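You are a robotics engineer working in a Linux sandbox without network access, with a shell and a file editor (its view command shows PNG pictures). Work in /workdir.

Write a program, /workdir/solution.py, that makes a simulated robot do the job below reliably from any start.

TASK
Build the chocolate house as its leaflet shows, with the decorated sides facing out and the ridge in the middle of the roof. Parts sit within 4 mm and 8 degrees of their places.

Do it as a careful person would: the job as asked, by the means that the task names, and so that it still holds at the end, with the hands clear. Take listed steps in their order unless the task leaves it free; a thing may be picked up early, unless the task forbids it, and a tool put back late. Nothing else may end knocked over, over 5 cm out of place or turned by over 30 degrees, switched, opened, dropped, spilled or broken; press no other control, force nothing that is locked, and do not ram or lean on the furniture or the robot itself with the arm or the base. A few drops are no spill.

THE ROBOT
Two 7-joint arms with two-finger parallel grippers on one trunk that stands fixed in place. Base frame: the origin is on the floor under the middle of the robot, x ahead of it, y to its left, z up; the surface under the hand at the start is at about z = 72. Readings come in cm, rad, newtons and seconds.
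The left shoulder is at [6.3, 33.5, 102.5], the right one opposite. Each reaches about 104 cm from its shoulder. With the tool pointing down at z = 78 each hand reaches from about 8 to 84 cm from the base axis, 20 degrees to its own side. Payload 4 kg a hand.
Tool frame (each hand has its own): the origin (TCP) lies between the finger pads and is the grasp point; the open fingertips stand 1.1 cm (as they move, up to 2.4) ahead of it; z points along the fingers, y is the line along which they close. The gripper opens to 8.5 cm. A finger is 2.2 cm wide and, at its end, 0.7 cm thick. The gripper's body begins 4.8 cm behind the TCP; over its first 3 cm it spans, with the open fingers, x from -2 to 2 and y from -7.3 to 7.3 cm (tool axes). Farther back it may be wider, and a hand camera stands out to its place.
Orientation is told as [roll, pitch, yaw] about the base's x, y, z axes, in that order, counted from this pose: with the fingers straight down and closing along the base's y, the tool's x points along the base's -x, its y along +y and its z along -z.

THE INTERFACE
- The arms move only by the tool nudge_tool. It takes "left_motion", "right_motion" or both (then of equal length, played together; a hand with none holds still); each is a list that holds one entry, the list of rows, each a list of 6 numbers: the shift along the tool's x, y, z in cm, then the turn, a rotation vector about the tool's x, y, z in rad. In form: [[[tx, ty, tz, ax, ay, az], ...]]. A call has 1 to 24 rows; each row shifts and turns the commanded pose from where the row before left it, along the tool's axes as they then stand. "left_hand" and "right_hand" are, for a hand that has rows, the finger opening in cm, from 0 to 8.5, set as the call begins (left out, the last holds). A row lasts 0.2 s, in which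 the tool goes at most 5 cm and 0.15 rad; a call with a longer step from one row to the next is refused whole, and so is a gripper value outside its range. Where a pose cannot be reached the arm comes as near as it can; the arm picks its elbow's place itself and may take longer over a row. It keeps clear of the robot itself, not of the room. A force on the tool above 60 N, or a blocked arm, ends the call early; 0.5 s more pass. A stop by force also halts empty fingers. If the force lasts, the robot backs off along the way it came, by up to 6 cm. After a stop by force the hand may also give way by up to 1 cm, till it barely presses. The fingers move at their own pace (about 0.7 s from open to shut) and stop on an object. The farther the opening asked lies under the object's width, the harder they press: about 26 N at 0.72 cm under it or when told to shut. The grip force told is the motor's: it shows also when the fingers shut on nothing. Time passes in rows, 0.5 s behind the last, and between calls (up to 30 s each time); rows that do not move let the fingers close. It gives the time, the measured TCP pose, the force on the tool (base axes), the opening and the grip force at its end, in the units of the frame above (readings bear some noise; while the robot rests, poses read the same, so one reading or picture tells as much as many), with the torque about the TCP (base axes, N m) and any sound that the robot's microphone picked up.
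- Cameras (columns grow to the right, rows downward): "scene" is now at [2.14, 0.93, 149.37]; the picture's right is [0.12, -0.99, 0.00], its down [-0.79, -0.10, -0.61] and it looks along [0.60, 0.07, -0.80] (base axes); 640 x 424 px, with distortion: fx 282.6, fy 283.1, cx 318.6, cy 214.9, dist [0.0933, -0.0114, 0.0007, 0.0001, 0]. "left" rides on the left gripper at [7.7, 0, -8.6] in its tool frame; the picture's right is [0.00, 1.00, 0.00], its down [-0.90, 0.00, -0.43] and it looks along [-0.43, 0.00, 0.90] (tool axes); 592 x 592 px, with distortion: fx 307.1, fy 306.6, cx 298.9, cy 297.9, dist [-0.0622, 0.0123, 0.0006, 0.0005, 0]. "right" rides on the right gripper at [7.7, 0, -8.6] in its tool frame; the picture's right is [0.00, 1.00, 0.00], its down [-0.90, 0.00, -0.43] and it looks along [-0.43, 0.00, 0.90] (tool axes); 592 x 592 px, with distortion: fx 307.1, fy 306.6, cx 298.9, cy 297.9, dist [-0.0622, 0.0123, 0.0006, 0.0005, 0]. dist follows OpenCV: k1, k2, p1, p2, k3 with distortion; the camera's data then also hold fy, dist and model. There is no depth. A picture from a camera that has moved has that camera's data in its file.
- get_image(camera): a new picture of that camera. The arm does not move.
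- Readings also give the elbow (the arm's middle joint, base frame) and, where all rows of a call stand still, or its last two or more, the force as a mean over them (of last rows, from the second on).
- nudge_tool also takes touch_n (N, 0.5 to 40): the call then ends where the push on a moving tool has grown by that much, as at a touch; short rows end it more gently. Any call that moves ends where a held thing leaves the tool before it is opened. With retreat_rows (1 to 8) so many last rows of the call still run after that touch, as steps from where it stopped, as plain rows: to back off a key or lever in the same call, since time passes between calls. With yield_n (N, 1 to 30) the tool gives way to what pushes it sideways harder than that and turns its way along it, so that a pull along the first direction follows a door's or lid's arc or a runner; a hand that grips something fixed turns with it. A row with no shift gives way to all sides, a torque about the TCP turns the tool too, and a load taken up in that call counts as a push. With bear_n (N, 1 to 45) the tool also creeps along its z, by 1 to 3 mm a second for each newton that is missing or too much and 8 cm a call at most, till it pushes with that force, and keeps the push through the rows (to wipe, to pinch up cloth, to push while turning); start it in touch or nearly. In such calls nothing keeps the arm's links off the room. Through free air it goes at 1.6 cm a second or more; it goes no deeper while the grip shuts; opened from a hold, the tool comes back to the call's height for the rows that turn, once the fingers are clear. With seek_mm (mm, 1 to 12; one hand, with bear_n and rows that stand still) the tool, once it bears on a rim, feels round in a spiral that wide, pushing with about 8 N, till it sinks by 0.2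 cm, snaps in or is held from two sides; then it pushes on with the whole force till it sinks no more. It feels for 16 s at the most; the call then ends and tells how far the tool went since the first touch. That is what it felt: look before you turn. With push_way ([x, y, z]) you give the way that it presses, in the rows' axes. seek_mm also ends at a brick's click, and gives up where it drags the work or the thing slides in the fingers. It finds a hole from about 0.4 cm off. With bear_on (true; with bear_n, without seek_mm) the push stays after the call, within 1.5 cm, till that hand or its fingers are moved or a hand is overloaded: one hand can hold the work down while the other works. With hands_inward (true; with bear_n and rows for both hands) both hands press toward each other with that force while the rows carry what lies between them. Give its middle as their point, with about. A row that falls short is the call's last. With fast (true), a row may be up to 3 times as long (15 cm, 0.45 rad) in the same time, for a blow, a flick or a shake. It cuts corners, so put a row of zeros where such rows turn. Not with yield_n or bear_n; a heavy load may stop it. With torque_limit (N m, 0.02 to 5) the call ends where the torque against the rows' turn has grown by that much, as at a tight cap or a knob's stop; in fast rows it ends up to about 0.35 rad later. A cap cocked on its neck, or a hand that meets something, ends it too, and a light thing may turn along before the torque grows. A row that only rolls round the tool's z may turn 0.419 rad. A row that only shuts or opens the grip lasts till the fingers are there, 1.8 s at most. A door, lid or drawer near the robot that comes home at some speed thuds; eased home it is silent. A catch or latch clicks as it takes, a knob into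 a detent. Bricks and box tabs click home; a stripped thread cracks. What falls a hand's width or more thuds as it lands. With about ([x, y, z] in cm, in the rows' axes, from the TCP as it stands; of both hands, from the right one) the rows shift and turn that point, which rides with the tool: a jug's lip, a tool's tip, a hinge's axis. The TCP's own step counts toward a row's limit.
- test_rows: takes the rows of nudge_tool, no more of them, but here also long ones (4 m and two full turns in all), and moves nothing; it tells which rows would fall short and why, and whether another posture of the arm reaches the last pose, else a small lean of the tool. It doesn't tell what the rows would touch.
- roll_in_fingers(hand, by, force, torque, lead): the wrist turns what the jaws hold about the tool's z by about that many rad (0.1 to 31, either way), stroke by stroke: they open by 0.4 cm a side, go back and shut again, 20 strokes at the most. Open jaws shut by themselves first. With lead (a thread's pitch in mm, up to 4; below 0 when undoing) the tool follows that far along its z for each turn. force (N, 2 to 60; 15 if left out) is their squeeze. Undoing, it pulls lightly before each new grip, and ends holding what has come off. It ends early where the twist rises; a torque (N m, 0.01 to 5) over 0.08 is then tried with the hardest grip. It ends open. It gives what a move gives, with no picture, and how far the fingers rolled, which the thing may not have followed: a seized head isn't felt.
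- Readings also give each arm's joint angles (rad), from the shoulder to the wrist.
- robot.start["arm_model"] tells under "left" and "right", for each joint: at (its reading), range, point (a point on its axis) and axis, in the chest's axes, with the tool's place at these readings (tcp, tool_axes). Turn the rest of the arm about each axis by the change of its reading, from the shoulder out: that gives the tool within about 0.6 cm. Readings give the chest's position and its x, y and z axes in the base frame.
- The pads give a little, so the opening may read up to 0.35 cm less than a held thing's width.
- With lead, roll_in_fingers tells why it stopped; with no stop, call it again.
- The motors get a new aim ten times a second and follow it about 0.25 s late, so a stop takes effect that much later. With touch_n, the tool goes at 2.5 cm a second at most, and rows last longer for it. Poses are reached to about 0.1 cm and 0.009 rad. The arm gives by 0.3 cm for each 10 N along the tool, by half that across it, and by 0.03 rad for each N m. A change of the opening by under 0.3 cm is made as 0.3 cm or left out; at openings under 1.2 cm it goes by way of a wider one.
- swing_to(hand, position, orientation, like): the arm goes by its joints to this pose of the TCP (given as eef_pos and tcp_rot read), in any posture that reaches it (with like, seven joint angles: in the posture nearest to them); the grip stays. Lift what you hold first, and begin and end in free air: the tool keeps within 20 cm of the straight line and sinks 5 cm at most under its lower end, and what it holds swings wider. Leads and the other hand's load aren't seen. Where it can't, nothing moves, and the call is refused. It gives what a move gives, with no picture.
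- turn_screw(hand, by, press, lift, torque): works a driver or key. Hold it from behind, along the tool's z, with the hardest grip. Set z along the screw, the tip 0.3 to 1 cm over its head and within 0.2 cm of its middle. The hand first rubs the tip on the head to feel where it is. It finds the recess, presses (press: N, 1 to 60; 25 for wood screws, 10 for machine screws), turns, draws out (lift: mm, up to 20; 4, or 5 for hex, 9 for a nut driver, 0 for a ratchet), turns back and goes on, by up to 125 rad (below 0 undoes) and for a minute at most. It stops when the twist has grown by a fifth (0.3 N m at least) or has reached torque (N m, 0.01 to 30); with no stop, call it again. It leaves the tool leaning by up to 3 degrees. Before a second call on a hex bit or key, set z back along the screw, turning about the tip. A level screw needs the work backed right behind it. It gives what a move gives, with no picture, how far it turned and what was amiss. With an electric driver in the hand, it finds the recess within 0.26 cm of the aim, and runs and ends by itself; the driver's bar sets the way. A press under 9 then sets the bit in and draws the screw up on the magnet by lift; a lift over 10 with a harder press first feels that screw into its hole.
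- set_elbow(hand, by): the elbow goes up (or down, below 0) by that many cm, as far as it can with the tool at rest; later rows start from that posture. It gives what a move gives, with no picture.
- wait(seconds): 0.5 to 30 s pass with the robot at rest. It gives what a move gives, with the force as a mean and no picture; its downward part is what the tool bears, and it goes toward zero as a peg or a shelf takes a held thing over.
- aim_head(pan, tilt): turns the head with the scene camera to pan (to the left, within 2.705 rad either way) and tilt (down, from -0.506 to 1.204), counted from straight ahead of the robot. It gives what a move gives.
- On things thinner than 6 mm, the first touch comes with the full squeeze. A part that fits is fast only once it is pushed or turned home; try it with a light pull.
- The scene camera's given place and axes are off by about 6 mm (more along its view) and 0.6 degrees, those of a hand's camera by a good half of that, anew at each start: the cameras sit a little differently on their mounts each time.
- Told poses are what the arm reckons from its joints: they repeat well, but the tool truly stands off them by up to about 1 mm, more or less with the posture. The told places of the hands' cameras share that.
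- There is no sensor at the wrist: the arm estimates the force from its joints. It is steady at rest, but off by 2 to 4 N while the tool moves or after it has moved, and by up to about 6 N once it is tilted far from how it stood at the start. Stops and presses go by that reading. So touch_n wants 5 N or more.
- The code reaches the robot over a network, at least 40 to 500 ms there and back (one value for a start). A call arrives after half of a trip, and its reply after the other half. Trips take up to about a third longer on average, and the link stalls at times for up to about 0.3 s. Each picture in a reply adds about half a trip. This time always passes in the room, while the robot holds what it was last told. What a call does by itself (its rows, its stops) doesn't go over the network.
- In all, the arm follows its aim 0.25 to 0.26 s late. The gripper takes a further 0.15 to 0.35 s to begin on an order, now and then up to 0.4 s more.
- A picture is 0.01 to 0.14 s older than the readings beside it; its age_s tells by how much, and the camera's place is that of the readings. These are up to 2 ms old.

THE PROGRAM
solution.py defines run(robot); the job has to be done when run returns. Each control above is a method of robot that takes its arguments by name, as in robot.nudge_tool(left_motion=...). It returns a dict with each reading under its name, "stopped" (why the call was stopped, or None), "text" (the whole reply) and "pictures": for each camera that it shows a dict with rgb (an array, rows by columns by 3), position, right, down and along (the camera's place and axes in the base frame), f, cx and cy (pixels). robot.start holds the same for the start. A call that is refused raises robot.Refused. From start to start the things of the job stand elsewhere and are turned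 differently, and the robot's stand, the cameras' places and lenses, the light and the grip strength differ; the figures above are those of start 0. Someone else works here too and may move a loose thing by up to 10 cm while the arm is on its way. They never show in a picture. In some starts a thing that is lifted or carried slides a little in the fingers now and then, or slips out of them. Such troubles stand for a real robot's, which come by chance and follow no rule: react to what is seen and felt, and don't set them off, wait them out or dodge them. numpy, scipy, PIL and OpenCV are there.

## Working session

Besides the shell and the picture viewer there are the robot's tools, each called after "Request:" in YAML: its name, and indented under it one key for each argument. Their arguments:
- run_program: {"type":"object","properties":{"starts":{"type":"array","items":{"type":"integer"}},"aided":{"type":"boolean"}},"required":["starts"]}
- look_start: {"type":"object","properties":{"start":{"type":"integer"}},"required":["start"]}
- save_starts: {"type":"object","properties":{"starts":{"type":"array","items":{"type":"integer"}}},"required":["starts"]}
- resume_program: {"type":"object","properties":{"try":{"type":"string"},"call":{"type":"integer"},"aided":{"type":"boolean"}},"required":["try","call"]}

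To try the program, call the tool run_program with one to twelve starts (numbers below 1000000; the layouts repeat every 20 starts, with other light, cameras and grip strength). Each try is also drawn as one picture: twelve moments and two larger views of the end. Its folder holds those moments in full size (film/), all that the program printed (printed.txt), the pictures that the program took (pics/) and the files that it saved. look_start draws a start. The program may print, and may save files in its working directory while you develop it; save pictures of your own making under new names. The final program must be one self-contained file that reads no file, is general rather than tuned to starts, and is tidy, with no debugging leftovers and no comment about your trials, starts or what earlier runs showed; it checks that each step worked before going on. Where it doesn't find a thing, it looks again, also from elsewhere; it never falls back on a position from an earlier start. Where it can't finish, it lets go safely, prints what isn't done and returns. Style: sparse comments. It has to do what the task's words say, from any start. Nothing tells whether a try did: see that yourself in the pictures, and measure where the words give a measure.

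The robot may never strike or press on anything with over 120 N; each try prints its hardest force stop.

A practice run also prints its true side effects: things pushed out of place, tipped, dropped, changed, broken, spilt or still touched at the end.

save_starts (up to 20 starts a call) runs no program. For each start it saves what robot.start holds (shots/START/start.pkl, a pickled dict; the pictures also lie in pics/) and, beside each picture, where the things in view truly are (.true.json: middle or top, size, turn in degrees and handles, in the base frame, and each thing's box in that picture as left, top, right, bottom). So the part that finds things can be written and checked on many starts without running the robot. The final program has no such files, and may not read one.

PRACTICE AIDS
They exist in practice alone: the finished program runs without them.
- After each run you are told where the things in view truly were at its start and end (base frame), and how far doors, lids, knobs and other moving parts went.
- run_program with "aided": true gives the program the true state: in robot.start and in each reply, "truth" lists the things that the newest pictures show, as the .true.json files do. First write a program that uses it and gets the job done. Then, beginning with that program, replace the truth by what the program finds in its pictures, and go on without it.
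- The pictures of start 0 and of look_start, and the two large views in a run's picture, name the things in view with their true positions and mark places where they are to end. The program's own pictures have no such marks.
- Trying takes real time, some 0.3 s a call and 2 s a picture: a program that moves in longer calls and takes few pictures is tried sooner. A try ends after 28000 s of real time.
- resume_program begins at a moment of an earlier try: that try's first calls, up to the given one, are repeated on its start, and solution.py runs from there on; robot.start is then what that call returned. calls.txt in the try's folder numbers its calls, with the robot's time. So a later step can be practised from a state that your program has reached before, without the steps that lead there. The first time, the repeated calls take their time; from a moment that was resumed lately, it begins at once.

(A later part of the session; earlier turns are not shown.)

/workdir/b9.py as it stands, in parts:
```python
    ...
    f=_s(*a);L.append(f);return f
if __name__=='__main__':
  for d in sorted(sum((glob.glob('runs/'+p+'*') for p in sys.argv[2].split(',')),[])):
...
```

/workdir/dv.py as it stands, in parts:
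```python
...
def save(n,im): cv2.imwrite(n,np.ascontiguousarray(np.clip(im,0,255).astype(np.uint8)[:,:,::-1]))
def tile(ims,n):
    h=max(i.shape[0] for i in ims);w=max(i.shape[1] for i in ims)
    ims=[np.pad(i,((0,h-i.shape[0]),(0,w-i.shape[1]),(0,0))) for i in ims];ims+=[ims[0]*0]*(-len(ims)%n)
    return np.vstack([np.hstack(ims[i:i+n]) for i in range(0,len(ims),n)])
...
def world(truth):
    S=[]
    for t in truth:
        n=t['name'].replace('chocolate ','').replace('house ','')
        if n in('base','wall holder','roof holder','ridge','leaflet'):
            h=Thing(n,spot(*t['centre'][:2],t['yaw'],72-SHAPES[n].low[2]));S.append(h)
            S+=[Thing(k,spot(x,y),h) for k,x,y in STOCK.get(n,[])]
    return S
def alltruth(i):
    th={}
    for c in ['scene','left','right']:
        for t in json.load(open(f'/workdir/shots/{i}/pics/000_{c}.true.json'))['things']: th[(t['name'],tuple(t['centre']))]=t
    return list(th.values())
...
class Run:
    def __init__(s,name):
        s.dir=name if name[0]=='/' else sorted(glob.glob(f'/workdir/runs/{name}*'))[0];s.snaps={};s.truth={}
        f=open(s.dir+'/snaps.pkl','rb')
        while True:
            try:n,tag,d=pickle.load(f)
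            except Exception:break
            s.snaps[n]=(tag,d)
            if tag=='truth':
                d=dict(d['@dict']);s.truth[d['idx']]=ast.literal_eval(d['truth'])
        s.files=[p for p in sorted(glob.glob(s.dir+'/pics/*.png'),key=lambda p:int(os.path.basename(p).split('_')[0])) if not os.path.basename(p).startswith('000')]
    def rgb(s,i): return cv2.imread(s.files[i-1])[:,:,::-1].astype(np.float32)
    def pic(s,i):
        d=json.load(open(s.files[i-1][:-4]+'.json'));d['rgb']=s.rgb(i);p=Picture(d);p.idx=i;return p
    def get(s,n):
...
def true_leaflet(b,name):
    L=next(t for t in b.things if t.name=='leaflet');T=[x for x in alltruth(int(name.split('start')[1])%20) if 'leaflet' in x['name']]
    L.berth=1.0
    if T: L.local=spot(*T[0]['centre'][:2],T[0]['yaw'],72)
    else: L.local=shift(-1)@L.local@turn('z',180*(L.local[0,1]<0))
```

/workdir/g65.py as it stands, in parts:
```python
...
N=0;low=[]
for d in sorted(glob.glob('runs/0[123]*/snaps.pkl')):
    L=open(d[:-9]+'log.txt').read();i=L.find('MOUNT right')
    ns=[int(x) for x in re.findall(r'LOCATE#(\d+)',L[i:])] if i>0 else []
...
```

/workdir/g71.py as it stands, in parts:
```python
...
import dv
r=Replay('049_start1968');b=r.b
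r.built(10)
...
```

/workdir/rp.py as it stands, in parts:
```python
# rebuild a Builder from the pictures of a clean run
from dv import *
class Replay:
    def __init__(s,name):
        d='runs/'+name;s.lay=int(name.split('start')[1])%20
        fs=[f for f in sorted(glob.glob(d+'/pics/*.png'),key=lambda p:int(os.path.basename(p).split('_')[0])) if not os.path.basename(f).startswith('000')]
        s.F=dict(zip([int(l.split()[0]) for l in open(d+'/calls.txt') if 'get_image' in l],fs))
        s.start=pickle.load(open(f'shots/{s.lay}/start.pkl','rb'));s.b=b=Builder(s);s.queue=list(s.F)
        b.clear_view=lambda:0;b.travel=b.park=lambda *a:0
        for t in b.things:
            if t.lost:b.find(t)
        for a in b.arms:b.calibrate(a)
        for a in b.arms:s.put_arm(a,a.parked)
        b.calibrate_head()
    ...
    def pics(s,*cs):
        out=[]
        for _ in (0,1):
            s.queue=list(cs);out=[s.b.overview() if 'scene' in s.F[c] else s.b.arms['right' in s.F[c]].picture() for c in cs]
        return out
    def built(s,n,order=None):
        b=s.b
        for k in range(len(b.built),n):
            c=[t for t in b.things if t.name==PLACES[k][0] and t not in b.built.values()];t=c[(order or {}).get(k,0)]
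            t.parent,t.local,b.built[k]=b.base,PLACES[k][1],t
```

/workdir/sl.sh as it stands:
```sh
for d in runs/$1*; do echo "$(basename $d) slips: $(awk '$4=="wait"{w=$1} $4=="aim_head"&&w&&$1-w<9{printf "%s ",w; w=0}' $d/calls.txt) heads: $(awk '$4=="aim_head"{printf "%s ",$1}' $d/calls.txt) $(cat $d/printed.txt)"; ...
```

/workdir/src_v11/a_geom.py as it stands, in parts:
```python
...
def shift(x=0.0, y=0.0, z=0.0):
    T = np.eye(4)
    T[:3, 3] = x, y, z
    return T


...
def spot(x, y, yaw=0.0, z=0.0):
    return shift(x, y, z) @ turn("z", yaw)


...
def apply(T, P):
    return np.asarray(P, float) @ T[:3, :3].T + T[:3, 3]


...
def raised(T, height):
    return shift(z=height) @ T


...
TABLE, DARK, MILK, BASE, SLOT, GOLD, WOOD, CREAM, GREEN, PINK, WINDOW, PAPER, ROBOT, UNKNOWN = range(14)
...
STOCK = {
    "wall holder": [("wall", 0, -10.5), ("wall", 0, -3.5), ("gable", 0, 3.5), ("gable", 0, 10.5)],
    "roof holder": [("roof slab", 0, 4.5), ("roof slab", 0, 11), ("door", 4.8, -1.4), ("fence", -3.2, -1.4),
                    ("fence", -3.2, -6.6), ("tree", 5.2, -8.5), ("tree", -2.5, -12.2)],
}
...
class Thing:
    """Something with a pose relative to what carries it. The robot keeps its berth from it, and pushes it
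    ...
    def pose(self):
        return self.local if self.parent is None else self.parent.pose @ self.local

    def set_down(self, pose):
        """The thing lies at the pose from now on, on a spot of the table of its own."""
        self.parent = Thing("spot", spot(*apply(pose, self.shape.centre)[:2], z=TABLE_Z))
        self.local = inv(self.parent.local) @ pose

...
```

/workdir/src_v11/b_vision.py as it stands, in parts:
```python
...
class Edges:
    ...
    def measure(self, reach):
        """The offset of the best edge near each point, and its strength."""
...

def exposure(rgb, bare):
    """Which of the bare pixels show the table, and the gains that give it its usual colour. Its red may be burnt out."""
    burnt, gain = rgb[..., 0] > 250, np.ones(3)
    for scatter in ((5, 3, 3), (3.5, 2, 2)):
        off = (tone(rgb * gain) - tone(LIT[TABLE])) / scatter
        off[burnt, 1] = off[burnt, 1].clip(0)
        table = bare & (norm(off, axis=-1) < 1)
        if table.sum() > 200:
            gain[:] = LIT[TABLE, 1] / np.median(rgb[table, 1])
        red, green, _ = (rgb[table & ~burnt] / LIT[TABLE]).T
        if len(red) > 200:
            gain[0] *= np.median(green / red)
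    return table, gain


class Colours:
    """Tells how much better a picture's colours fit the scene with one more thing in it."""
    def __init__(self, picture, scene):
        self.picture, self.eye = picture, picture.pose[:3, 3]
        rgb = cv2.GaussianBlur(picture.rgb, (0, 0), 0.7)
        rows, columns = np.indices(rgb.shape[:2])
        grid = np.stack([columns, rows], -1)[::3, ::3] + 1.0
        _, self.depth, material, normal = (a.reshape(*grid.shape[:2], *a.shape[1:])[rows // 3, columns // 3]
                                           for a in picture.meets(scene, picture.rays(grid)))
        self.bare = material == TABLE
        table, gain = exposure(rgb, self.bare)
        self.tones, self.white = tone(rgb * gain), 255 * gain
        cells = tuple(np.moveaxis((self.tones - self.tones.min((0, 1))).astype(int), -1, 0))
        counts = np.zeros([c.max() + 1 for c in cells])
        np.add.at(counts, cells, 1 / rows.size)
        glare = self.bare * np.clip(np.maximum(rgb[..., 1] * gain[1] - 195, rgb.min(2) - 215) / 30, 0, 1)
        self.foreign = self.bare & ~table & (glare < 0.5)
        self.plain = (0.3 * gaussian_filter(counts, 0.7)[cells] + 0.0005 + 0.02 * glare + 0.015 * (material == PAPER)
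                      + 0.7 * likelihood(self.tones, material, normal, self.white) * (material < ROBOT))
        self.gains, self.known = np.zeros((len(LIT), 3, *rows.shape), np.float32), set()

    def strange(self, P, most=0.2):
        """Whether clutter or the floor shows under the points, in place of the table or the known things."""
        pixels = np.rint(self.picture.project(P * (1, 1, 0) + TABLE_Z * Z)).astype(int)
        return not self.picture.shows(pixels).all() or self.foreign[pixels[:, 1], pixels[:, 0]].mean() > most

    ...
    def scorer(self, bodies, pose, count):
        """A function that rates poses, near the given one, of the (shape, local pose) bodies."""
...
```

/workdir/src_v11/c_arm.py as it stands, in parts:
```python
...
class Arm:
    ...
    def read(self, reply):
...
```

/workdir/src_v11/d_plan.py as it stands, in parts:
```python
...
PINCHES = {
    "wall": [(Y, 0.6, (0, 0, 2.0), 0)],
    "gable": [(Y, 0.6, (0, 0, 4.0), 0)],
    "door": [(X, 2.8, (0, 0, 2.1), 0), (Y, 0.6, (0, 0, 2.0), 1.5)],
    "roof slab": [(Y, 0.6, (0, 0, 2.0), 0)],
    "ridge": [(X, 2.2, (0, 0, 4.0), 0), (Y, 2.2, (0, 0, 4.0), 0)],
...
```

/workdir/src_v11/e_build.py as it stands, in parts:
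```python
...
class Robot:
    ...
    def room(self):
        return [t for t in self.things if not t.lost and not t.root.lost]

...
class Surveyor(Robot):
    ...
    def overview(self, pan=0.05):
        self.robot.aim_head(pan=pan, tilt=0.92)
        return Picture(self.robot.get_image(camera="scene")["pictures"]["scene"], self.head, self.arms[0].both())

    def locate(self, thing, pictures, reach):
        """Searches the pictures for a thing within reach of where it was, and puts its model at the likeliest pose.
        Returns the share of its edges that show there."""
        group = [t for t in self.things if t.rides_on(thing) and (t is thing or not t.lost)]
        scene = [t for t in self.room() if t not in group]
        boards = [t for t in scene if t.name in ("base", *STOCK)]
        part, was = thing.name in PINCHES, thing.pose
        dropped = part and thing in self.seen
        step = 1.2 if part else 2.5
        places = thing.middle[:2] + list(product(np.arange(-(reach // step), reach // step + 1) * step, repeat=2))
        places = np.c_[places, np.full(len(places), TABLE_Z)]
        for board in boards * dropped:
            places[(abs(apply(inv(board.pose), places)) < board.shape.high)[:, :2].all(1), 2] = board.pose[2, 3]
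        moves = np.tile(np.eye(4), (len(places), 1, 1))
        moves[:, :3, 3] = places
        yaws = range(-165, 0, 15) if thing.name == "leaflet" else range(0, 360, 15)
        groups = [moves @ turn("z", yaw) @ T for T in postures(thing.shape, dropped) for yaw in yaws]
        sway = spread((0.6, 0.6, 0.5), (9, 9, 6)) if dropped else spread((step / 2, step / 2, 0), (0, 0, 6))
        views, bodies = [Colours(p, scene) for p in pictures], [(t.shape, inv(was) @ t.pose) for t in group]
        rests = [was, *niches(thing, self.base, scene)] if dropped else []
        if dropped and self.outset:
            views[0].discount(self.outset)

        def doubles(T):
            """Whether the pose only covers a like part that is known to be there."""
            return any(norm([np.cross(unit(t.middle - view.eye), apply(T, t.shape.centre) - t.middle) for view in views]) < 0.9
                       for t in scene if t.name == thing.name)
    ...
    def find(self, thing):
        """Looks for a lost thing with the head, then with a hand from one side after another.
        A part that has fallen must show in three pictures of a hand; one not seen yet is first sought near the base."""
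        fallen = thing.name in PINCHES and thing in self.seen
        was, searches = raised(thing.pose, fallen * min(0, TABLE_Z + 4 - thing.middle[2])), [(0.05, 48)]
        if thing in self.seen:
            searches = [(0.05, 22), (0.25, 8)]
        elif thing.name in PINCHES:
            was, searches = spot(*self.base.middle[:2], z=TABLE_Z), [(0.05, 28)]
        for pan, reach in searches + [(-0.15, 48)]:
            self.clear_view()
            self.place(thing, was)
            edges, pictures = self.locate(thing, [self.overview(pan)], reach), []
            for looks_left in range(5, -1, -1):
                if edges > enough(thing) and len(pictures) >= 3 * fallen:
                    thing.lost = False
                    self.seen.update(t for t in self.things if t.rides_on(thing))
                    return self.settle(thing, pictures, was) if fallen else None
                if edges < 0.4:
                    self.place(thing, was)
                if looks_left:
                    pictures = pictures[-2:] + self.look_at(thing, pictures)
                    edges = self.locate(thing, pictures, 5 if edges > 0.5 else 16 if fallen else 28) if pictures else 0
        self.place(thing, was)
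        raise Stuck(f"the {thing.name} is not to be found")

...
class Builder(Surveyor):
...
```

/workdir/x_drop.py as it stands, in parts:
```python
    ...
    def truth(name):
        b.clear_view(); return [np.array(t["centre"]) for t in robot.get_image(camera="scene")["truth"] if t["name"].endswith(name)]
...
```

```bash
cd /workdir && cat b11.py; echo ----; cat b10.py; echo ----; cat g64.py; for d in runs/0[34]*; do if [ -f $d/log.txt ]; then echo -n "$(basename $d):$(grep -c 'LOCATE#' $d/log.txt):$(ls $d/pics 2>/dev/null| wc -l) "; fi; done; ls runs | cut -c1-3 | uniq -c | tr '\n' ' '; ls -d */
```

```text
# ridge candidates: rating, share, agreement
import sys;A=sys.argv[1:];sys.argv=['', '/workdir/src'];__name__='x'
exec(open('b9.py').read())
for d in sorted(sum((glob.glob('runs/'+p+'*') for p in A[0].split(',')),[])):
  for green in map(int,A[1].split(',')):
    f=Fake(d,green);b=f.b;W={t.name:t for t in world(alltruth(f.n%20))};t=b.things[-1]
    for u in b.things[:-1]:
        if u.lost:
            try:b.find(u)
            except NeedHand:print('hand',u.name)
    p=b.overview();b.place(t,spot(*b.base.middle[:2],z=72));b.locate(t,[p],28);V=[Colours(p,b.room())];G=[];B=[]
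    for k,(s,T) in enumerate(L[-1]):
        b.place(t,T);fr={t.root:spread((.5,.5,0),(0,0,2))};e=share(fit([p],[t],b.room()+[t],fr,list(fr)))
        (G if norm((t.middle-W['ridge'].middle)[:2])<2.5 else B).append((round(agreement([p],t,b.room()+[t],0),2),round(e,2),int(rating(V,[(t.shape,np.eye(4))],t.pose)),k))
    F=lambda R:' '.join('%.2f/%.2f/%d#%d'%r for r in R)
    print(f.n,green,'TRUE',F(sorted(G)[-1:]),'  FALSE',F(sorted(B)[::-1][:3]),flush=True)
----
# ridge candidates: rating, share, agreement
import sys;A=sys.argv[1:];sys.argv=['', '/workdir/src'];__name__='x'
exec(open('b9.py').read())
for d in sorted(sum((glob.glob('runs/'+p+'*') for p in A[0].split(',')),[])):
  for green in map(int,A[1].split(',')):
    f=Fake(d,green);b=f.b;W={t.name:t for t in world(alltruth(f.n%20))};t=b.things[-1]
    for u in b.things[:-1]:
        if u.lost:
            try:b.find(u)
            except NeedHand:print('hand',u.name)
    p=b.overview();b.locate(t,[p],48);V=[Colours(p,b.room())];G=[];B=[]
    for k,(s,T) in enumerate(L[-1]):
        b.place(t,T);fr={t.root:spread((.5,.5,0),(0,0,2))};e=share(fit([p],[t],b.room()+[t],fr,list(fr)))
        (G if norm((t.middle-W['ridge'].middle)[:2])<2.5 else B).append((round(agreement([p],t,b.room()+[t],0),2),round(e,2),int(rating(V,[(t.shape,np.eye(4))],t.pose)),k))
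    F=lambda R:' '.join('%.2f/%.2f/%d#%d'%r for r in R)
    print(f.n,green,'TRUE',F(sorted(G)[-1:]),'  FALSE',F(sorted(B)[::-1][:3]),flush=True)
----
from rp import *
R=Replay('045_start1463');b=R.b;print('edge',b.edge);R.built(11)
f=[t for t in b.things if t.name=='fence' and t not in b.built.values()][0];tw=b.built[10]
if tw.middle[1]<-5: tw.local=PLACES[11][1]
print(tw.middle)
for cs in ((441,444,446,449),(467,470,472,474),(491,494,496,498),(524,527,529,531),(580,583,585,587),(631,634,636,639)):
    P=R.pics(*cs);f.lost=True;f.set_down(spot(38,-5,90,75))
    e=b.locate(f,P[:1],22);s='%d %.2f %s'%(cs[0],e,f.middle)
    for k in (2,3,4):
        if e<.4:f.set_down(spot(38,-5,90,75))
        e=b.locate(f,P[1:k],5 if e>.5 else 16);s+=' | %.2f %s'%(e,f.middle)
    print(s,'gap',round(gap(f.shape,f.pose,tw.shape,tw.pose,1),2),flush=True)
030_start55:16:314 030_start65:16:326 030_start69:28:356 030_start71:69:660 030_start72:20:338 030_start73:16:304 031_start71:45:700 032_start71:37:144 034_start65:12:332 034_start842:11:332 034_start968:15:344       1 002       1 003       1 004       3 005       2 007       8 008       8 009       1 010       1 011       8 012       8 013      10 014      10 015       1 016       8 017      10 018      10 019      10 020       4 021       4 022      10 023      10 024       1 025       1 026       1 027       1 028       1 029       6 030       1 031       1 032      10 033       3 034      10 035      10 036       1 037       1 038       1 039       2 040       1 041       1 042       1 043       1 044      11 045       1 046      12 047      10 048      10 049 __pycache__/
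fake10/
pics/
runs/
shots/
src/
src_v1/
src_v10/
src_v11/
src_v2/
src_v3/
src_v4/
src_v5/
src_v6/
src_v7/
src_v8/
src_v9/
start0/
v/
```

```bash
cd /workdir && cat > g72.py <<'E'
# collect search episodes with a known true pose
from rp import *
import re
out=[]
def strip(b):
    b.robot=None
    for a in b.arms:a.robot=None
    for k in ('clear_view','travel','park','spins'):b.__dict__.pop(k,None)
os.makedirs('eps',exist_ok=True)
for d in sorted(glob.glob('runs/0[123]*/snaps.pkl')):
    if not glob.glob(d[:-9]+'pics/*.png'): continue
    L=open(d[:-9]+'log.txt').read();i=L.find('MOUNT right')
    if i<0: continue
    ev=re.findall(r'LOCATE#(\d+)|(FOUND)',L[i:])
    if not ev: continue
    r=Run('/workdir/'+d[:-10]);cur=[];eps=[]
    for n,fnd in ev:
        if fnd:
            if len(cur)>=4: eps.append(cur)
            cur=[]
        else: cur.append(int(n))
    for e in eps:
        try:
            ks=[r.get(n) for n in e]
        except Exception as x: print(d,e,'unreadable');continue
        k0=ks[0];t=k0['thing']
        if t.name not in PINCHES: continue
        last=ks[-1];tr=r.truth.get(last['pictures'][-1].idx)
        scenes=[j+1 for j,f in enumerate(r.files) if 'scene' in f]
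        hands=[j+1 for j,f in enumerate(r.files) if 'scene' not in f]
        o=next((j for j in scenes if j>hands[5]),None)
        print(d[5:-10],e[0],len(e),t.name,[len(k['pictures']) for k in ks],[k['reach'] for k in ks][:6],bool(tr),o,flush=True)
E
OMP_NUM_THREADS=1 python3 g72.py; for p in 033 035 036 040 045 047; do bash sl.sh $p | grep -v "slips:  heads" | cut -c1-260; done
```

```text
014_start39 590 4 tree [1, 1, 2, 3] [22, 5, 5, 5] True 12
014_start39 862 4 fence [1, 1, 2, 3] [22, 5, 5, 5] True 12
015_start46 288 4 gable [1, 1, 2, 3] [22, 5, 5, 5] True 12
015_start46 414 4 door [1, 1, 2, 3] [22, 5, 5, 5] True 12
015_start46 479 5 door [1, 1, 2, 3, 3] [22, 5, 5, 16, 16] True 12
015_start46 796 4 ridge [1, 1, 2, 3] [22, 5, 5, 5] True 12
015_start46 1130 4 fence [1, 1, 2, 3] [22, 5, 16, 5] True 12
015_start47 274 4 gable [1, 1, 2, 3] [22, 5, 5, 5] True 12
015_start48 157 4 wall [1, 1, 2, 3] [22, 5, 16, 5] True 12
015_start48 650 4 ridge [1, 1, 2, 3] [22, 5, 5, 5] True 12
015_start48 980 4 fence [1, 1, 2, 3] [22, 5, 5, 5] True 12
015_start49 283 4 gable [1, 1, 2, 3] [22, 5, 16, 16] True 12
015_start50 205 4 gable [1, 1, 2, 3] [22, 5, 5, 16] True 12
015_start50 270 4 ridge [1, 1, 2, 3] [22, 5, 5, 5] True 12
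015_start50 476 4 gable [1, 1, 2, 3] [22, 5, 5, 5] True 12
015_start50 824 4 ridge [1, 1, 2, 3] [22, 5, 5, 5] True 12
015_start51 286 4 gable [1, 1, 2, 3] [22, 5, 5, 5] True 12
015_start51 707 4 tree [1, 1, 2, 3] [22, 5, 5, 5] True 12
015_start51 970 4 tree [1, 1, 2, 3] [22, 5, 5, 5] True 12
015_start51 1400 4 tree [1, 1, 2, 3] [22, 5, 5, 5] True 12
015_start52 321 4 door [1, 1, 2, 3] [22, 5, 5, 5] True 12
015_start52 682 4 tree [1, 1, 2, 3] [22, 5, 5, 5] True 12
015_start52 916 4 fence [1, 1, 2, 3] [22, 5, 5, 5] True 12
015_start53 386 4 roof slab [1, 1, 2, 3] [22, 5, 5, 5] True 12
015_start53 691 10 tree [1, 1, 2, 3, 3, 3, 1, 1, 2, 3] [22, 5, 5, 16, 16, 16] True 12
015_start53 810 4 tree [1, 1, 2, 3] [22, 5, 5, 5] True 12
015_start53 1054 7 fence [1, 1, 2, 1, 1, 2, 3] [22, 5, 5, 22, 5, 5] True 12
015_start54 88 4 wall [1, 1, 2, 3] [22, 5, 5, 5] True 12
015_start54 574 4 roof slab [1, 1, 2, 3] [22, 5, 5, 5] True 12
015_start54 930 4 fence [1, 1, 2, 3] [22, 5, 5, 5] True 12
015_start55 92 4 wall [1, 1, 2, 3] [22, 5, 5, 5] True 12
015_start55 196 4 wall [1, 1, 2, 3] [22, 5, 5, 5] True 12
017_start56 290 4 gable [1, 1, 2, 3] [22, 5, 5, 5] True 15
017_start56 656 4 ridge [1, 1, 2, 3] [22, 5, 5, 5] True 15
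017_start56 761 4 tree [1, 1, 2, 3] [22, 5, 5, 5] True 15
017_start57 91 4 wall [1, 1, 2, 3] [22, 16, 5, 5] True 12
017_start57 607 4 ridge [1, 1, 2, 3] [22, 5, 5, 5] True 12
017_start58 372 4 roof slab [1, 1, 2, 3] [22, 5, 5, 5] True 12
017_start58 605 4 tree [1, 1, 2, 3] [22, 5, 5, 5] True 12
017_start58 885 4 fence [1, 1, 2, 3] [22, 5, 5, 5] True 12
017_start59 216 4 gable [1, 1, 2, 3] [22, 5, 5, 5] True 12
017_start59 488 4 door [1, 1, 2, 3] [22, 5, 5, 5] True 12
017_start59 660 4 roof slab [1, 1, 2, 3] [22, 5, 5, 5] True 12
017_start59 1079 4 fence [1, 1, 2, 3] [22, 5, 5, 5] True 12
017_start60 183 5 gable [1, 1, 2, 3, 3] [22, 5, 16, 16, 16] True 12
017_start60 235 10 gable [1, 1, 2, 3, 3, 3, 1, 1, 2, 3] [22, 5, 16, 16, 16, 16] True 12
017_start60 722 4 ridge [1, 1, 2, 3] [22, 5, 5, 5] True 12
017_start60 882 4 tree [1, 1, 2, 3] [22, 5, 5, 5] True 12
017_start60 1777 4 fence [1, 1, 2, 3] [22, 5, 16, 16] True 12
017_start61 437 4 roof slab [1, 1, 2, 3] [22, 5, 5, 16] True 18
017_start61 585 4 roof slab [1, 1, 2, 3] [22, 5, 5, 5] True 18
017_start61 712 4 ridge [1, 1, 2, 3] [22, 5, 5, 5] True 18
017_start61 981 4 fence [1, 1, 2, 3] [22, 5, 16, 5] True 18
017_start62 407 4 door [1, 1, 2, 3] [22, 16, 5, 5] True 18
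017_start63 90 4 wall [1, 1, 2, 3] [22, 5, 5, 5] True 12
018_start66 419 4 ridge [1, 1, 2, 3] [22, 5, 5, 5] False 12
018_start69 154 4 wall [1, 1, 2, 3] [22, 5, 5, 5] False 12
018_start71 331 4 door [1, 1, 2, 3] [22, 5, 5, 5] False 12
018_start71 579 4 ridge [1, 1, 2, 3] [22, 5, 5, 5] False 12
018_start72 118 4 wall [1, 1, 2, 3] [22, 5, 5, 5] False 12
022_start302 87 4 wall [1, 1, 2, 3] [22, 5, 5, 5] True 12
022_start302 492 4 roof slab [1, 1, 2, 3] [22, 5, 5, 5] True 12
022_start312 224 4 gable [1, 1, 2, 3] [22, 5, 5, 5] True 12
022_start312 602 4 roof slab [1, 1, 2, 3] [22, 5, 5, 5] True 12
022_start315 840 4 fence [1, 1, 2, 3] [22, 5, 5, 5] True 12
029_start688 132 4 roof slab [1, 1, 2, 3] [22, 5, 5, 5] True 14
029_start688 193 4 roof slab [1, 1, 2, 3] [22, 5, 5, 5] True 14
029_start688 265 4 roof slab [1, 1, 2, 3] [22, 5, 5, 5] True 14
030_start55 605 4 roof slab [1, 1, 2, 3] [22, 5, 5, 5] True 12
030_start65 449 4 roof slab [1, 1, 2, 3] [22, 5, 5, 16] True 12
030_start65 606 4 roof slab [1, 1, 2, 3] [22, 5, 5, 5] True 12
030_start69 108 4 wall [1, 1, 2, 3] [22, 5, 5, 5] True 12
030_start69 277 4 wall [1, 1, 2, 3] [22, 5, 5, 5] True 12
030_start69 337 4 wall [1, 1, 2, 3] [22, 5, 5, 5] True 12
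030_start69 803 4 roof slab [1, 1, 2, 3] [22, 5, 5, 5] True 12
030_start71 442 4 roof slab [1, 1, 2, 3] [22, 5, 5, 5] True 12
030_start71 602 4 roof slab [1, 1, 2, 3] [22, 5, 5, 5] True 12
030_start72 155 4 wall [1, 1, 2, 3] [22, 5, 5, 5] True 12
030_start72 720 4 roof slab [1, 1, 2, 3] [22, 5, 5, 5] True 12
030_start73 596 4 roof slab [1, 1, 2, 3] [22, 5, 5, 5] True 12
034_start65 606 4 ridge [1, 1, 2, 3] [22, 5, 5, 5] True 12
034_start842 638 4 ridge [1, 1, 2, 3] [22, 5, 5, 5] True 12
034_start968 535 4 ridge [1, 1, 2, 3] [22, 5, 5, 5] True 12
034_start968 653 4 ridge [1, 1, 2, 3] [22, 5, 5, 5] True 12
033_start821 slips: 97  heads: 6 8 10 12 14 32 104  
035_start1178 slips: 73 336  heads: 7 9 11 13 15 34 78 94 339  
036_start1305 slips: 292  heads: 7 9 11 13 15 34 295 311  
036_start1326 slips: 47  heads: 6 8 10 12 14 32 53 69  
040_start1347 slips: 48 86  heads: 7 9 11 13 15 35 53 69 91 131 133 151 168  Not finished: the wall is not to be found. Not in place: wall, wall, gable, gable, door, roof slab, roof slab, ridge, tree, tree, fence, fence.
045_start1347 slips: 97 259  heads: 7 9 11 13 15 35 103 264  
045_start1442 slips: 208  heads: 7 9 11 13 15 34 215  
045_start1463 slips: 327 361 434  heads: 7 9 11 13 15 34 334 357 364 440 452 454 466 477 488 490 510 512 523 534 536 556 558 579 590 609 611 613 630 642 654 656 677 679  Not finished: there is no grip for the fence. Not in place: fence.
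045_start1484 slips: 303  heads: 7 9 11 13 15 34 308 326 365 391  
```

```bash
cd /workdir && cat > bf.py <<'E'
# benchmark of the search for fallen parts: bf.py SRC part/of [names]
import sys,os
import pickle,json,time,glob,ast,re
SRC=sys.argv[1];k,m=map(int,sys.argv[2].split('/'));NAMES=sys.argv[3].split(',') if len(sys.argv)>3 else None
exec(open('dv.py').read().replace('/workdir/src','/workdir/'+SRC))
exec(open('rp.py').read().replace('from dv import *',''))
class Out(Exception):pass
def episodes():
    for d in sorted(glob.glob('runs/0[123]*/snaps.pkl')):
        if not glob.glob(d[:-9]+'pics/*.png'): continue
        L=open(d[:-9]+'log.txt').read();i=L.find('MOUNT right')
        if i<0: continue
        cur=[]
        for n,name,fnd in re.findall(r'LOCATE#(\d+) \S+ ([a-z ]+) |FOUND (.*)',L[i:]):
            if fnd:
                if len(cur)>=4 and last in PINCHES: yield d[5:-10],cur,last,fnd
                cur=[]
            else: cur.append(int(n));last=name
    for e in CLEAN: yield e
CLEAN=[('049_start1968',(364,366,368,370,373,375),'fence',(10,(-1.71,1.01,.84))),('049_start1968',(380,382,384,388,391,394),'fence',(10,(-1.71,1.01,.84))),
 ('049_start1968',(398,400,402,405),'fence',(10,(-1.71,1.01,.84))),('049_start1968',(421,423,426,428),'fence',(10,(-1.71,1.01,.84))),
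 ('049_start1968',(364,382,384,388),'fence',(10,(-1.71,1.01,.84))),('049_start1968',(364,400,402,405),'fence',(10,(-1.71,1.01,.84)))]
def load(name,e,what,fnd):
    if not isinstance(fnd,str):
        r=Replay(name);b=r.b;r.built(fnd[0]);t=[x for x in b.things if x.name==what and x not in b.built.values()][0];t.lost=True
        P=r.pics(*e);b.measure(P[1:2],t.parent,.5);true=t.pose@shift(*fnd[1]);t.set_down(raised(t.pose,1.5))
        return b,t,P,[apply(true,t.shape.centre)],true[:3,1:3].T
    r=Run('/workdir/runs/'+name);ks=[r.get(n) for n in e]
    heads=[j for j,x in enumerate(ks) if x['pictures'][0].rgb.shape[1]==640]+[len(ks)]
    ks=ks[heads[-2]:] if heads[1]-heads[0]<4 else ks[:heads[1]]
    b,t=ks[0]['b'],ks[0]['thing'];P=[x['pictures'][-1] for x in ks];true_leaflet(b,name)
    scenes=[j+1 for j,f in enumerate(r.files) if 'scene' in f];hands=[j+1 for j,f in enumerate(r.files) if 'scene' not in f]
    o=r.pic(next(j for j in scenes if j>hands[5]));o.mount,o.bodies=P[0].mount,P[0].bodies
    W=world(alltruth(int(name.split('start')[1])%20))
    for x in b.room():
        if x.name in (*STOCK,'leaflet') and not any(w.name==x.name for w in W): W+=[x]+[Thing(p,spot(u,v),x) for p,u,v in STOCK.get(x.name,[])]
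    b.outset=Colours(o,W);b.seen=set(b.things)
    V=[np.array(v.split(),float) for v in re.findall(r'\[([^\]]*)\]',fnd)[:3]]
    tr=[np.array(x['centre']) for p in P[1:] for x in r.truth.get(p.idx,[]) if x['name'].endswith(t.name) and not any(norm(o.middle-x['centre'])<.45 for o in b.room() if o is not t)]
    return b,t,P,tr or V[:1],V[1:]
if __name__=='__main__':
  E=[e for e in episodes() if not NAMES or e[2].split()[-1] in NAMES or e[0] in NAMES]
  for name,e,what,fnd in E[k::m]:
    b,t,P,tr,ax=load(name,e,what,fnd);Q=list(P);log=[];t.lost=True
    def over(pan=0):
        if len(Q)<len(P): raise Out
        return Q.pop(0)
    def look(*a):
        if not Q: raise Out
        return [Q.pop(0)]
    def loc(*a,**kw):
        x=Builder.locate(b,*a,**kw);log.append('%d:%.2f/%.1f'%(a[2],x,min(norm(c-t.middle) for c in tr)));return x
    b.overview,b.look_at,b.clear_view,b.locate=over,look,lambda:0,loc;t0=time.time()
    try:
        b.find(t);d=min(norm(c-t.middle) for c in tr);dots=[t.pose[:3,1]@ax[0],t.pose[:3,2]@ax[1]]
        res='ok' if d<.45 and dots[1]>.97 and (what=='tree' or (abs(dots[0]) if what in('fence','ridge') else dots[0])>.97) else 'WRONG(%.1f %.2f %.2f)'%(d,*dots)
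    except Out: res='OUT'
    print(name,e[0],what.split()[-1],res,*log,'%.0fs'%(time.time()-t0),flush=True)
E
export OMP_NUM_THREADS=1; (python3 bf.py src_v11 0/2 > bf_11_0.txt 2>&1 & python3 bf.py src_v11 1/2 > bf_11_1.txt 2>&1; wait); cat bf_11_?.txt | grep -c " ok "; cat bf_11_?.txt | grep -v " ok "
```

```text
Still running in the background as job /tmp/bash_jobs.1000/7a604d3bbdd6 (pid 18790).
```

```bash
cd /workdir && sleep 240; cat bf_11_?.txt | grep -c " ok "; cat bf_11_?.txt | grep -v " ok "; pgrep -f bf.py
```

```text
76
015_start54 574 slab WRONG(0.0 1.00 -1.00) 22:0.81/0.2 5:0.80/0.3 5:0.83/0.2 5:0.72/0.0 23s
017_start61 585 slab WRONG(0.1 1.00 -1.01) 22:0.69/0.1 5:0.66/1.4 5:0.79/0.4 5:0.80/0.4 26s
029_start688 193 slab WRONG(0.1 0.99 -1.00) 22:0.97/0.2 5:0.88/0.0 5:0.95/0.1 5:0.92/0.2 25s
030_start55 156 slab WRONG(0.9 0.10 1.00) 22:0.62/0.9 4s
049_start1968 380 fence OUT 22:0.76/1.4 5:0.57/1.9 5:0.45/2.9 16:0.42/15.0 16:0.42/15.4 16:0.38/20.4 72s
049_start1968 421 fence WRONG(15.7 -0.16 -0.99) 22:0.72/2.1 5:0.32/4.6 16:0.50/16.3 16:0.60/15.6 41s
049_start1968 364 fence OUT 22:0.82/1.5 5:0.31/6.5 16:0.39/12.1 16:0.59/1.7 44s
015_start47 274 gable WRONG(0.1 -1.00 1.00) 22:0.96/2.9 5:0.86/0.1 5:0.75/0.1 5:0.74/0.1 25s
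015_start49 283 gable OUT 22:0.66/15.8 5:0.47/16.8 16:0.24/15.4 16:0.18/16.9 43s
015_start53 386 slab WRONG(0.2 1.00 -1.00) 22:0.72/10.9 5:0.61/4.4 5:0.86/0.2 5:0.87/0.2 22s
018_start71 331 door WRONG(0.0 -1.00 1.00) 22:0.78/0.8 5:0.74/0.2 5:0.83/0.1 5:0.80/0.1 24s
029_start688 132 slab WRONG(0.1 1.00 -1.00) 22:0.97/0.5 5:0.92/0.1 5:0.95/0.1 5:0.95/0.1 25s
029_start688 265 slab WRONG(0.2 1.00 -1.00) 22:0.97/1.0 5:0.88/0.4 5:0.91/0.1 5:0.88/0.1 25s
030_start69 538 slab WRONG(0.2 0.93 1.00) 22:0.80/0.2 3s
030_start72 286 slab WRONG(51.8 0.99 1.00) 22:0.91/51.8 2s
030_start73 324 slab WRONG(55.6 0.86 1.00) 22:0.91/55.6 3s
049_start1968 364 fence OUT 22:0.79/1.5 5:0.20/4.8 16:0.54/16.7 5:0.42/18.2 16:0.57/17.5 5:0.49/18.0 54s
049_start1968 398 fence OUT 22:0.59/16.1 5:0.29/23.3 16:0.39/12.1 16:0.59/1.7 44s
049_start1968 364 fence OUT 22:0.81/1.5 5:0.51/1.9 5:0.38/2.7 16:0.59/14.2 36s
```

```bash
cd /workdir && grep -n "TABLE, \|WHITE" src/a_geom.py | head -8; cat > g73.py <<'E'
import sys;A=sys.argv;sys.argv=['',A[1],'0/1'];__name__='x'
exec(open('bf.py').read())
b,t,P,tr,ax=load('049_start1968',(364,366,368,373,382,423),'fence',CLEAN[0][3])
ims=[];G=[]
for p in P[1:]:
    v=Colours(p,b.room());v.scorer([(t.shape,np.eye(4))],t.pose,100)
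    ims.append(cv2.resize(p.rgb,(390,390)))
    G.append([cv2.resize(np.dstack([128+50*v.gains[WHITE,u]]*3),(390,390)) for u in (0,2)])
    print(v.white)
save('v/a.png',tile(ims+[g[0] for g in G]+[g[1] for g in G],5))
E
OMP_NUM_THREADS=1 python3 g73.py src_v11
```

```text
109:TABLE, DARK, MILK, BASE, SLOT, GOLD, WOOD, CREAM, GREEN, PINK, WINDOW, PAPER, ROBOT, UNKNOWN = range(14)
351:    material = np.where(depth < 1e4, TABLE, UNKNOWN)Traceback (most recent call last):
  File "/workdir/g73.py", line 8, in <module>
    G.append([cv2.resize(np.dstack([128+50*v.gains[WHITE,u]]*3),(390,390)) for u in (0,2)])
                                                   ^^^^^
NameError: name 'WHITE' is not defined
```

View /workdir/v/a.png

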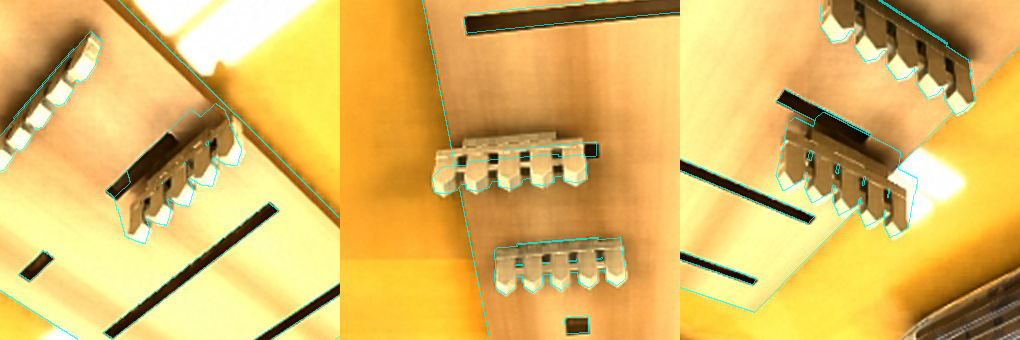

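```bash
cd /workdir && sed -i 's/WHITE/CREAM/' g73.py && OMP_NUM_THREADS=1 python3 g73.py src_v11
```

```text
[164.89 168.1  168.1 ]
[160.44 165.4  165.4 ]
[160.22 165.99 165.99]
[176.08 179.78 179.78]
[170.69 175.58 175.58]
```

View /workdir/v/a.png

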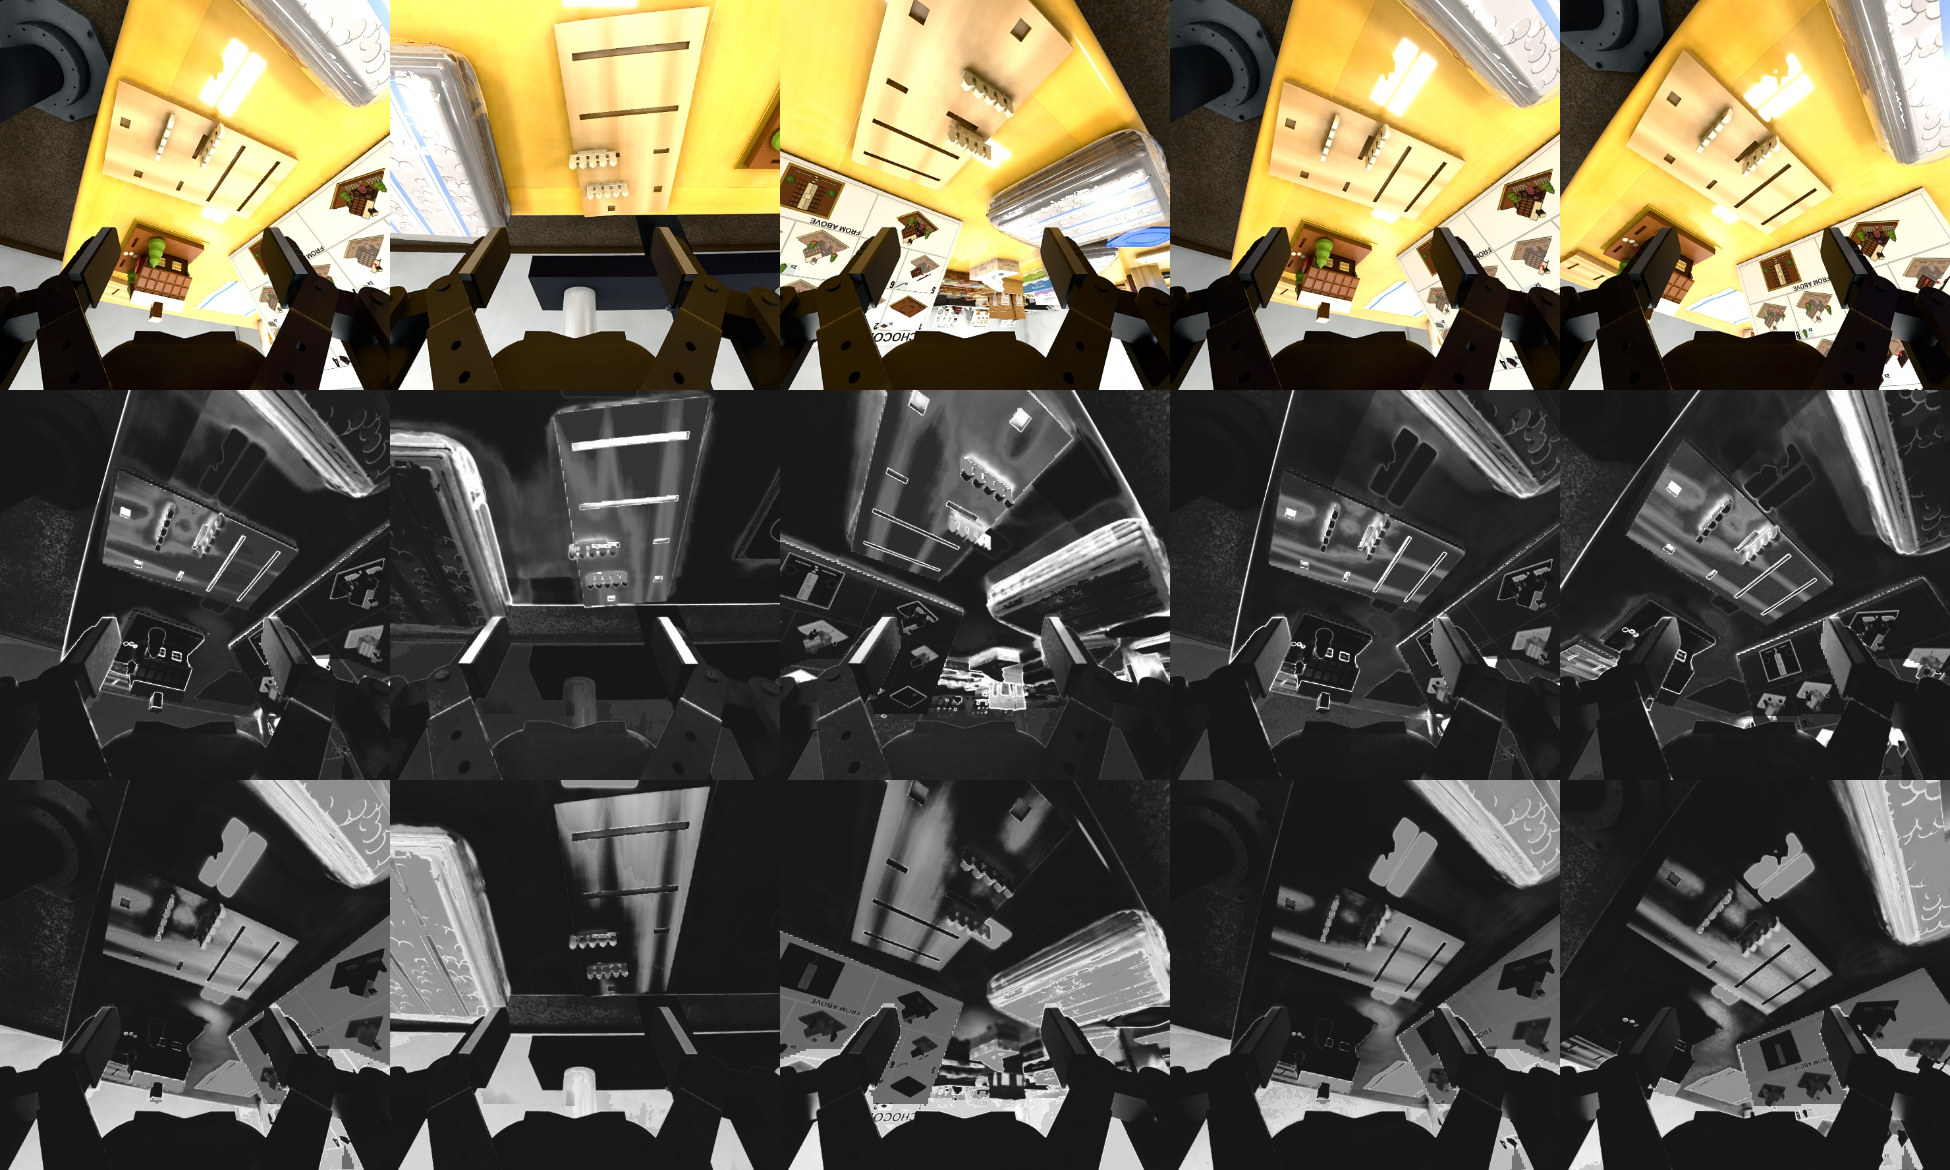

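```bash
cd /workdir && cat ed.py; rm -rf src_a; cp -r src src_a; cat > e1.py <<'E'
def sub(f,a,b):
    s=open(f).read();assert s.count(a)==1,(s.count(a),a);open(f,'w').write(s.replace(a,b))
v='src_a/b_vision.py';e='src_a/e_build.py'
sub(v,'''        cells = tuple(np.moveaxis((self.tones - self.tones.min((0, 1))).astype(int), -1, 0))
        counts = np.zeros([c.max() + 1 for c in cells])
        np.add.at(counts, cells, 1 / rows.size)
''','''        wood = material == WOOD
''')
sub(v,'''(0.3 * gaussian_filter(counts, 0.7)[cells] + 0.0005''','''(0.3 * density(self.tones, np.ones_like(wood)) + VW * density(self.tones, wood) + 0.0005''')
sub(v,'''def exposure(''','''import os
VW, VC, VH = eval(os.environ.get("V", "0,0,0"))


def density(tones, among):
    """How common each of the chosen pixels' tones is among them."""
    cells = tuple(np.moveaxis((tones - tones.min((0, 1))).astype(int), -1, 0))
    counts = np.zeros([c.max() + 1 for c in cells])
    np.add.at(counts, cells, among / (among.sum() + 1000))
    return gaussian_filter(counts, 0.7)[cells] * among


def exposure(''')
sub(e,'''def locate(self, thing, pictures, reach):''','''def locate(self, thing, pictures, reach, overview=()):''')
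sub(e,'''        for board in boards * dropped:
''','''        if dropped and self.outset and VC:
            free = [not self.outset.strange(place + np.array(list(product((-1, 0, 1), (-1, 0, 1), [0]))), 0.9) for place in places]
            places = places[free] if any(free) else places
        for board in boards * dropped:
''')
sub(e,'''[Colours(p, scene) for p in pictures]''','''[Colours(p, scene) for p in (*overview, *pictures)]''')
sub(e,'''            edges, pictures = self.locate(thing, [self.overview(pan)], reach), []''','''            overview = [self.overview(pan)]
            edges, pictures = self.locate(thing, overview, reach), []''')
sub(e,'''16 if fallen else 28)''','''16 if fallen else 28, overview * fallen * VH)''')
E
python3 e1.py; export OMP_NUM_THREADS=1; V=0.3,0,0 python3 g73.py src_a; (V=0.3,1,0 python3 bf.py src_a 0/1 049_start1968 > o1.txt 2>&1 & V=0,1,1 python3 bf.py src_a 0/1 049_start1968 > o2.txt 2>&1; wait); cat o1.txt; echo; cat o2.txt
```

```text
def sub(p,a,b):
    s=open(p).read();assert s.count(a)==1,(p,a[:50],s.count(a));open(p,'w').write(s.replace(a,b))
def between_(p,a,b,new):
    s=open(p).read();i=s.index(a);j=s.index(b,i);open(p,'w').write(s[:i]+new+s[j:])
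g='src/a_geom.py';v='src/b_vision.py';c='src/c_arm.py';d='src/d_plan.py';e='src/e_build.py';z='src/z_dev.py'
[164.89 168.1  168.1 ]
[160.44 165.4  165.4 ]
[160.22 165.99 165.99]
[176.08 179.78 179.78]
[170.69 175.58 175.58]
049_start1968 364 fence ok 22:0.79/1.5 5:0.58/1.4 5:0.78/0.1 5:0.69/0.3 20s
049_start1968 380 fence OUT 22:0.72/18.2 5:0.70/14.3 5:0.53/14.2 5:0.42/15.0 16:0.45/15.6 16:0.48/15.4 47s
049_start1968 398 fence OUT 22:0.76/15.7 5:0.30/20.9 16:0.40/1.5 16:0.49/20.1 37s
049_start1968 421 fence ok 22:0.73/2.1 5:0.77/0.4 5:0.80/0.1 5:0.83/0.0 20s
049_start1968 364 fence WRONG(14.0 -0.26 -0.99) 22:0.81/1.5 5:0.51/2.0 5:0.00/2.0 16:0.61/14.0 30s
049_start1968 364 fence ok 22:0.82/1.5 5:0.84/4.0 5:0.73/0.5 5:0.79/0.1 19s

049_start1968 364 fence ok 22:0.79/1.5 5:0.55/0.8 5:0.79/0.1 5:0.78/0.1 23s
049_start1968 380 fence ok 22:0.76/1.4 5:0.57/0.8 5:0.55/0.8 5:0.74/0.1 24s
049_start1968 398 fence ok 22:0.73/1.6 5:0.67/1.0 5:0.82/0.1 5:0.78/0.1 24s
049_start1968 421 fence ok 22:0.75/2.2 5:0.53/0.6 5:0.80/0.1 5:0.83/0.1 24s
049_start1968 364 fence ok 22:0.81/1.5 5:0.54/1.0 5:0.28/1.6 16:0.76/0.1 37s
049_start1968 364 fence ok 22:0.82/1.5 5:0.57/0.7 5:0.83/0.2 5:0.80/0.1 23s
```

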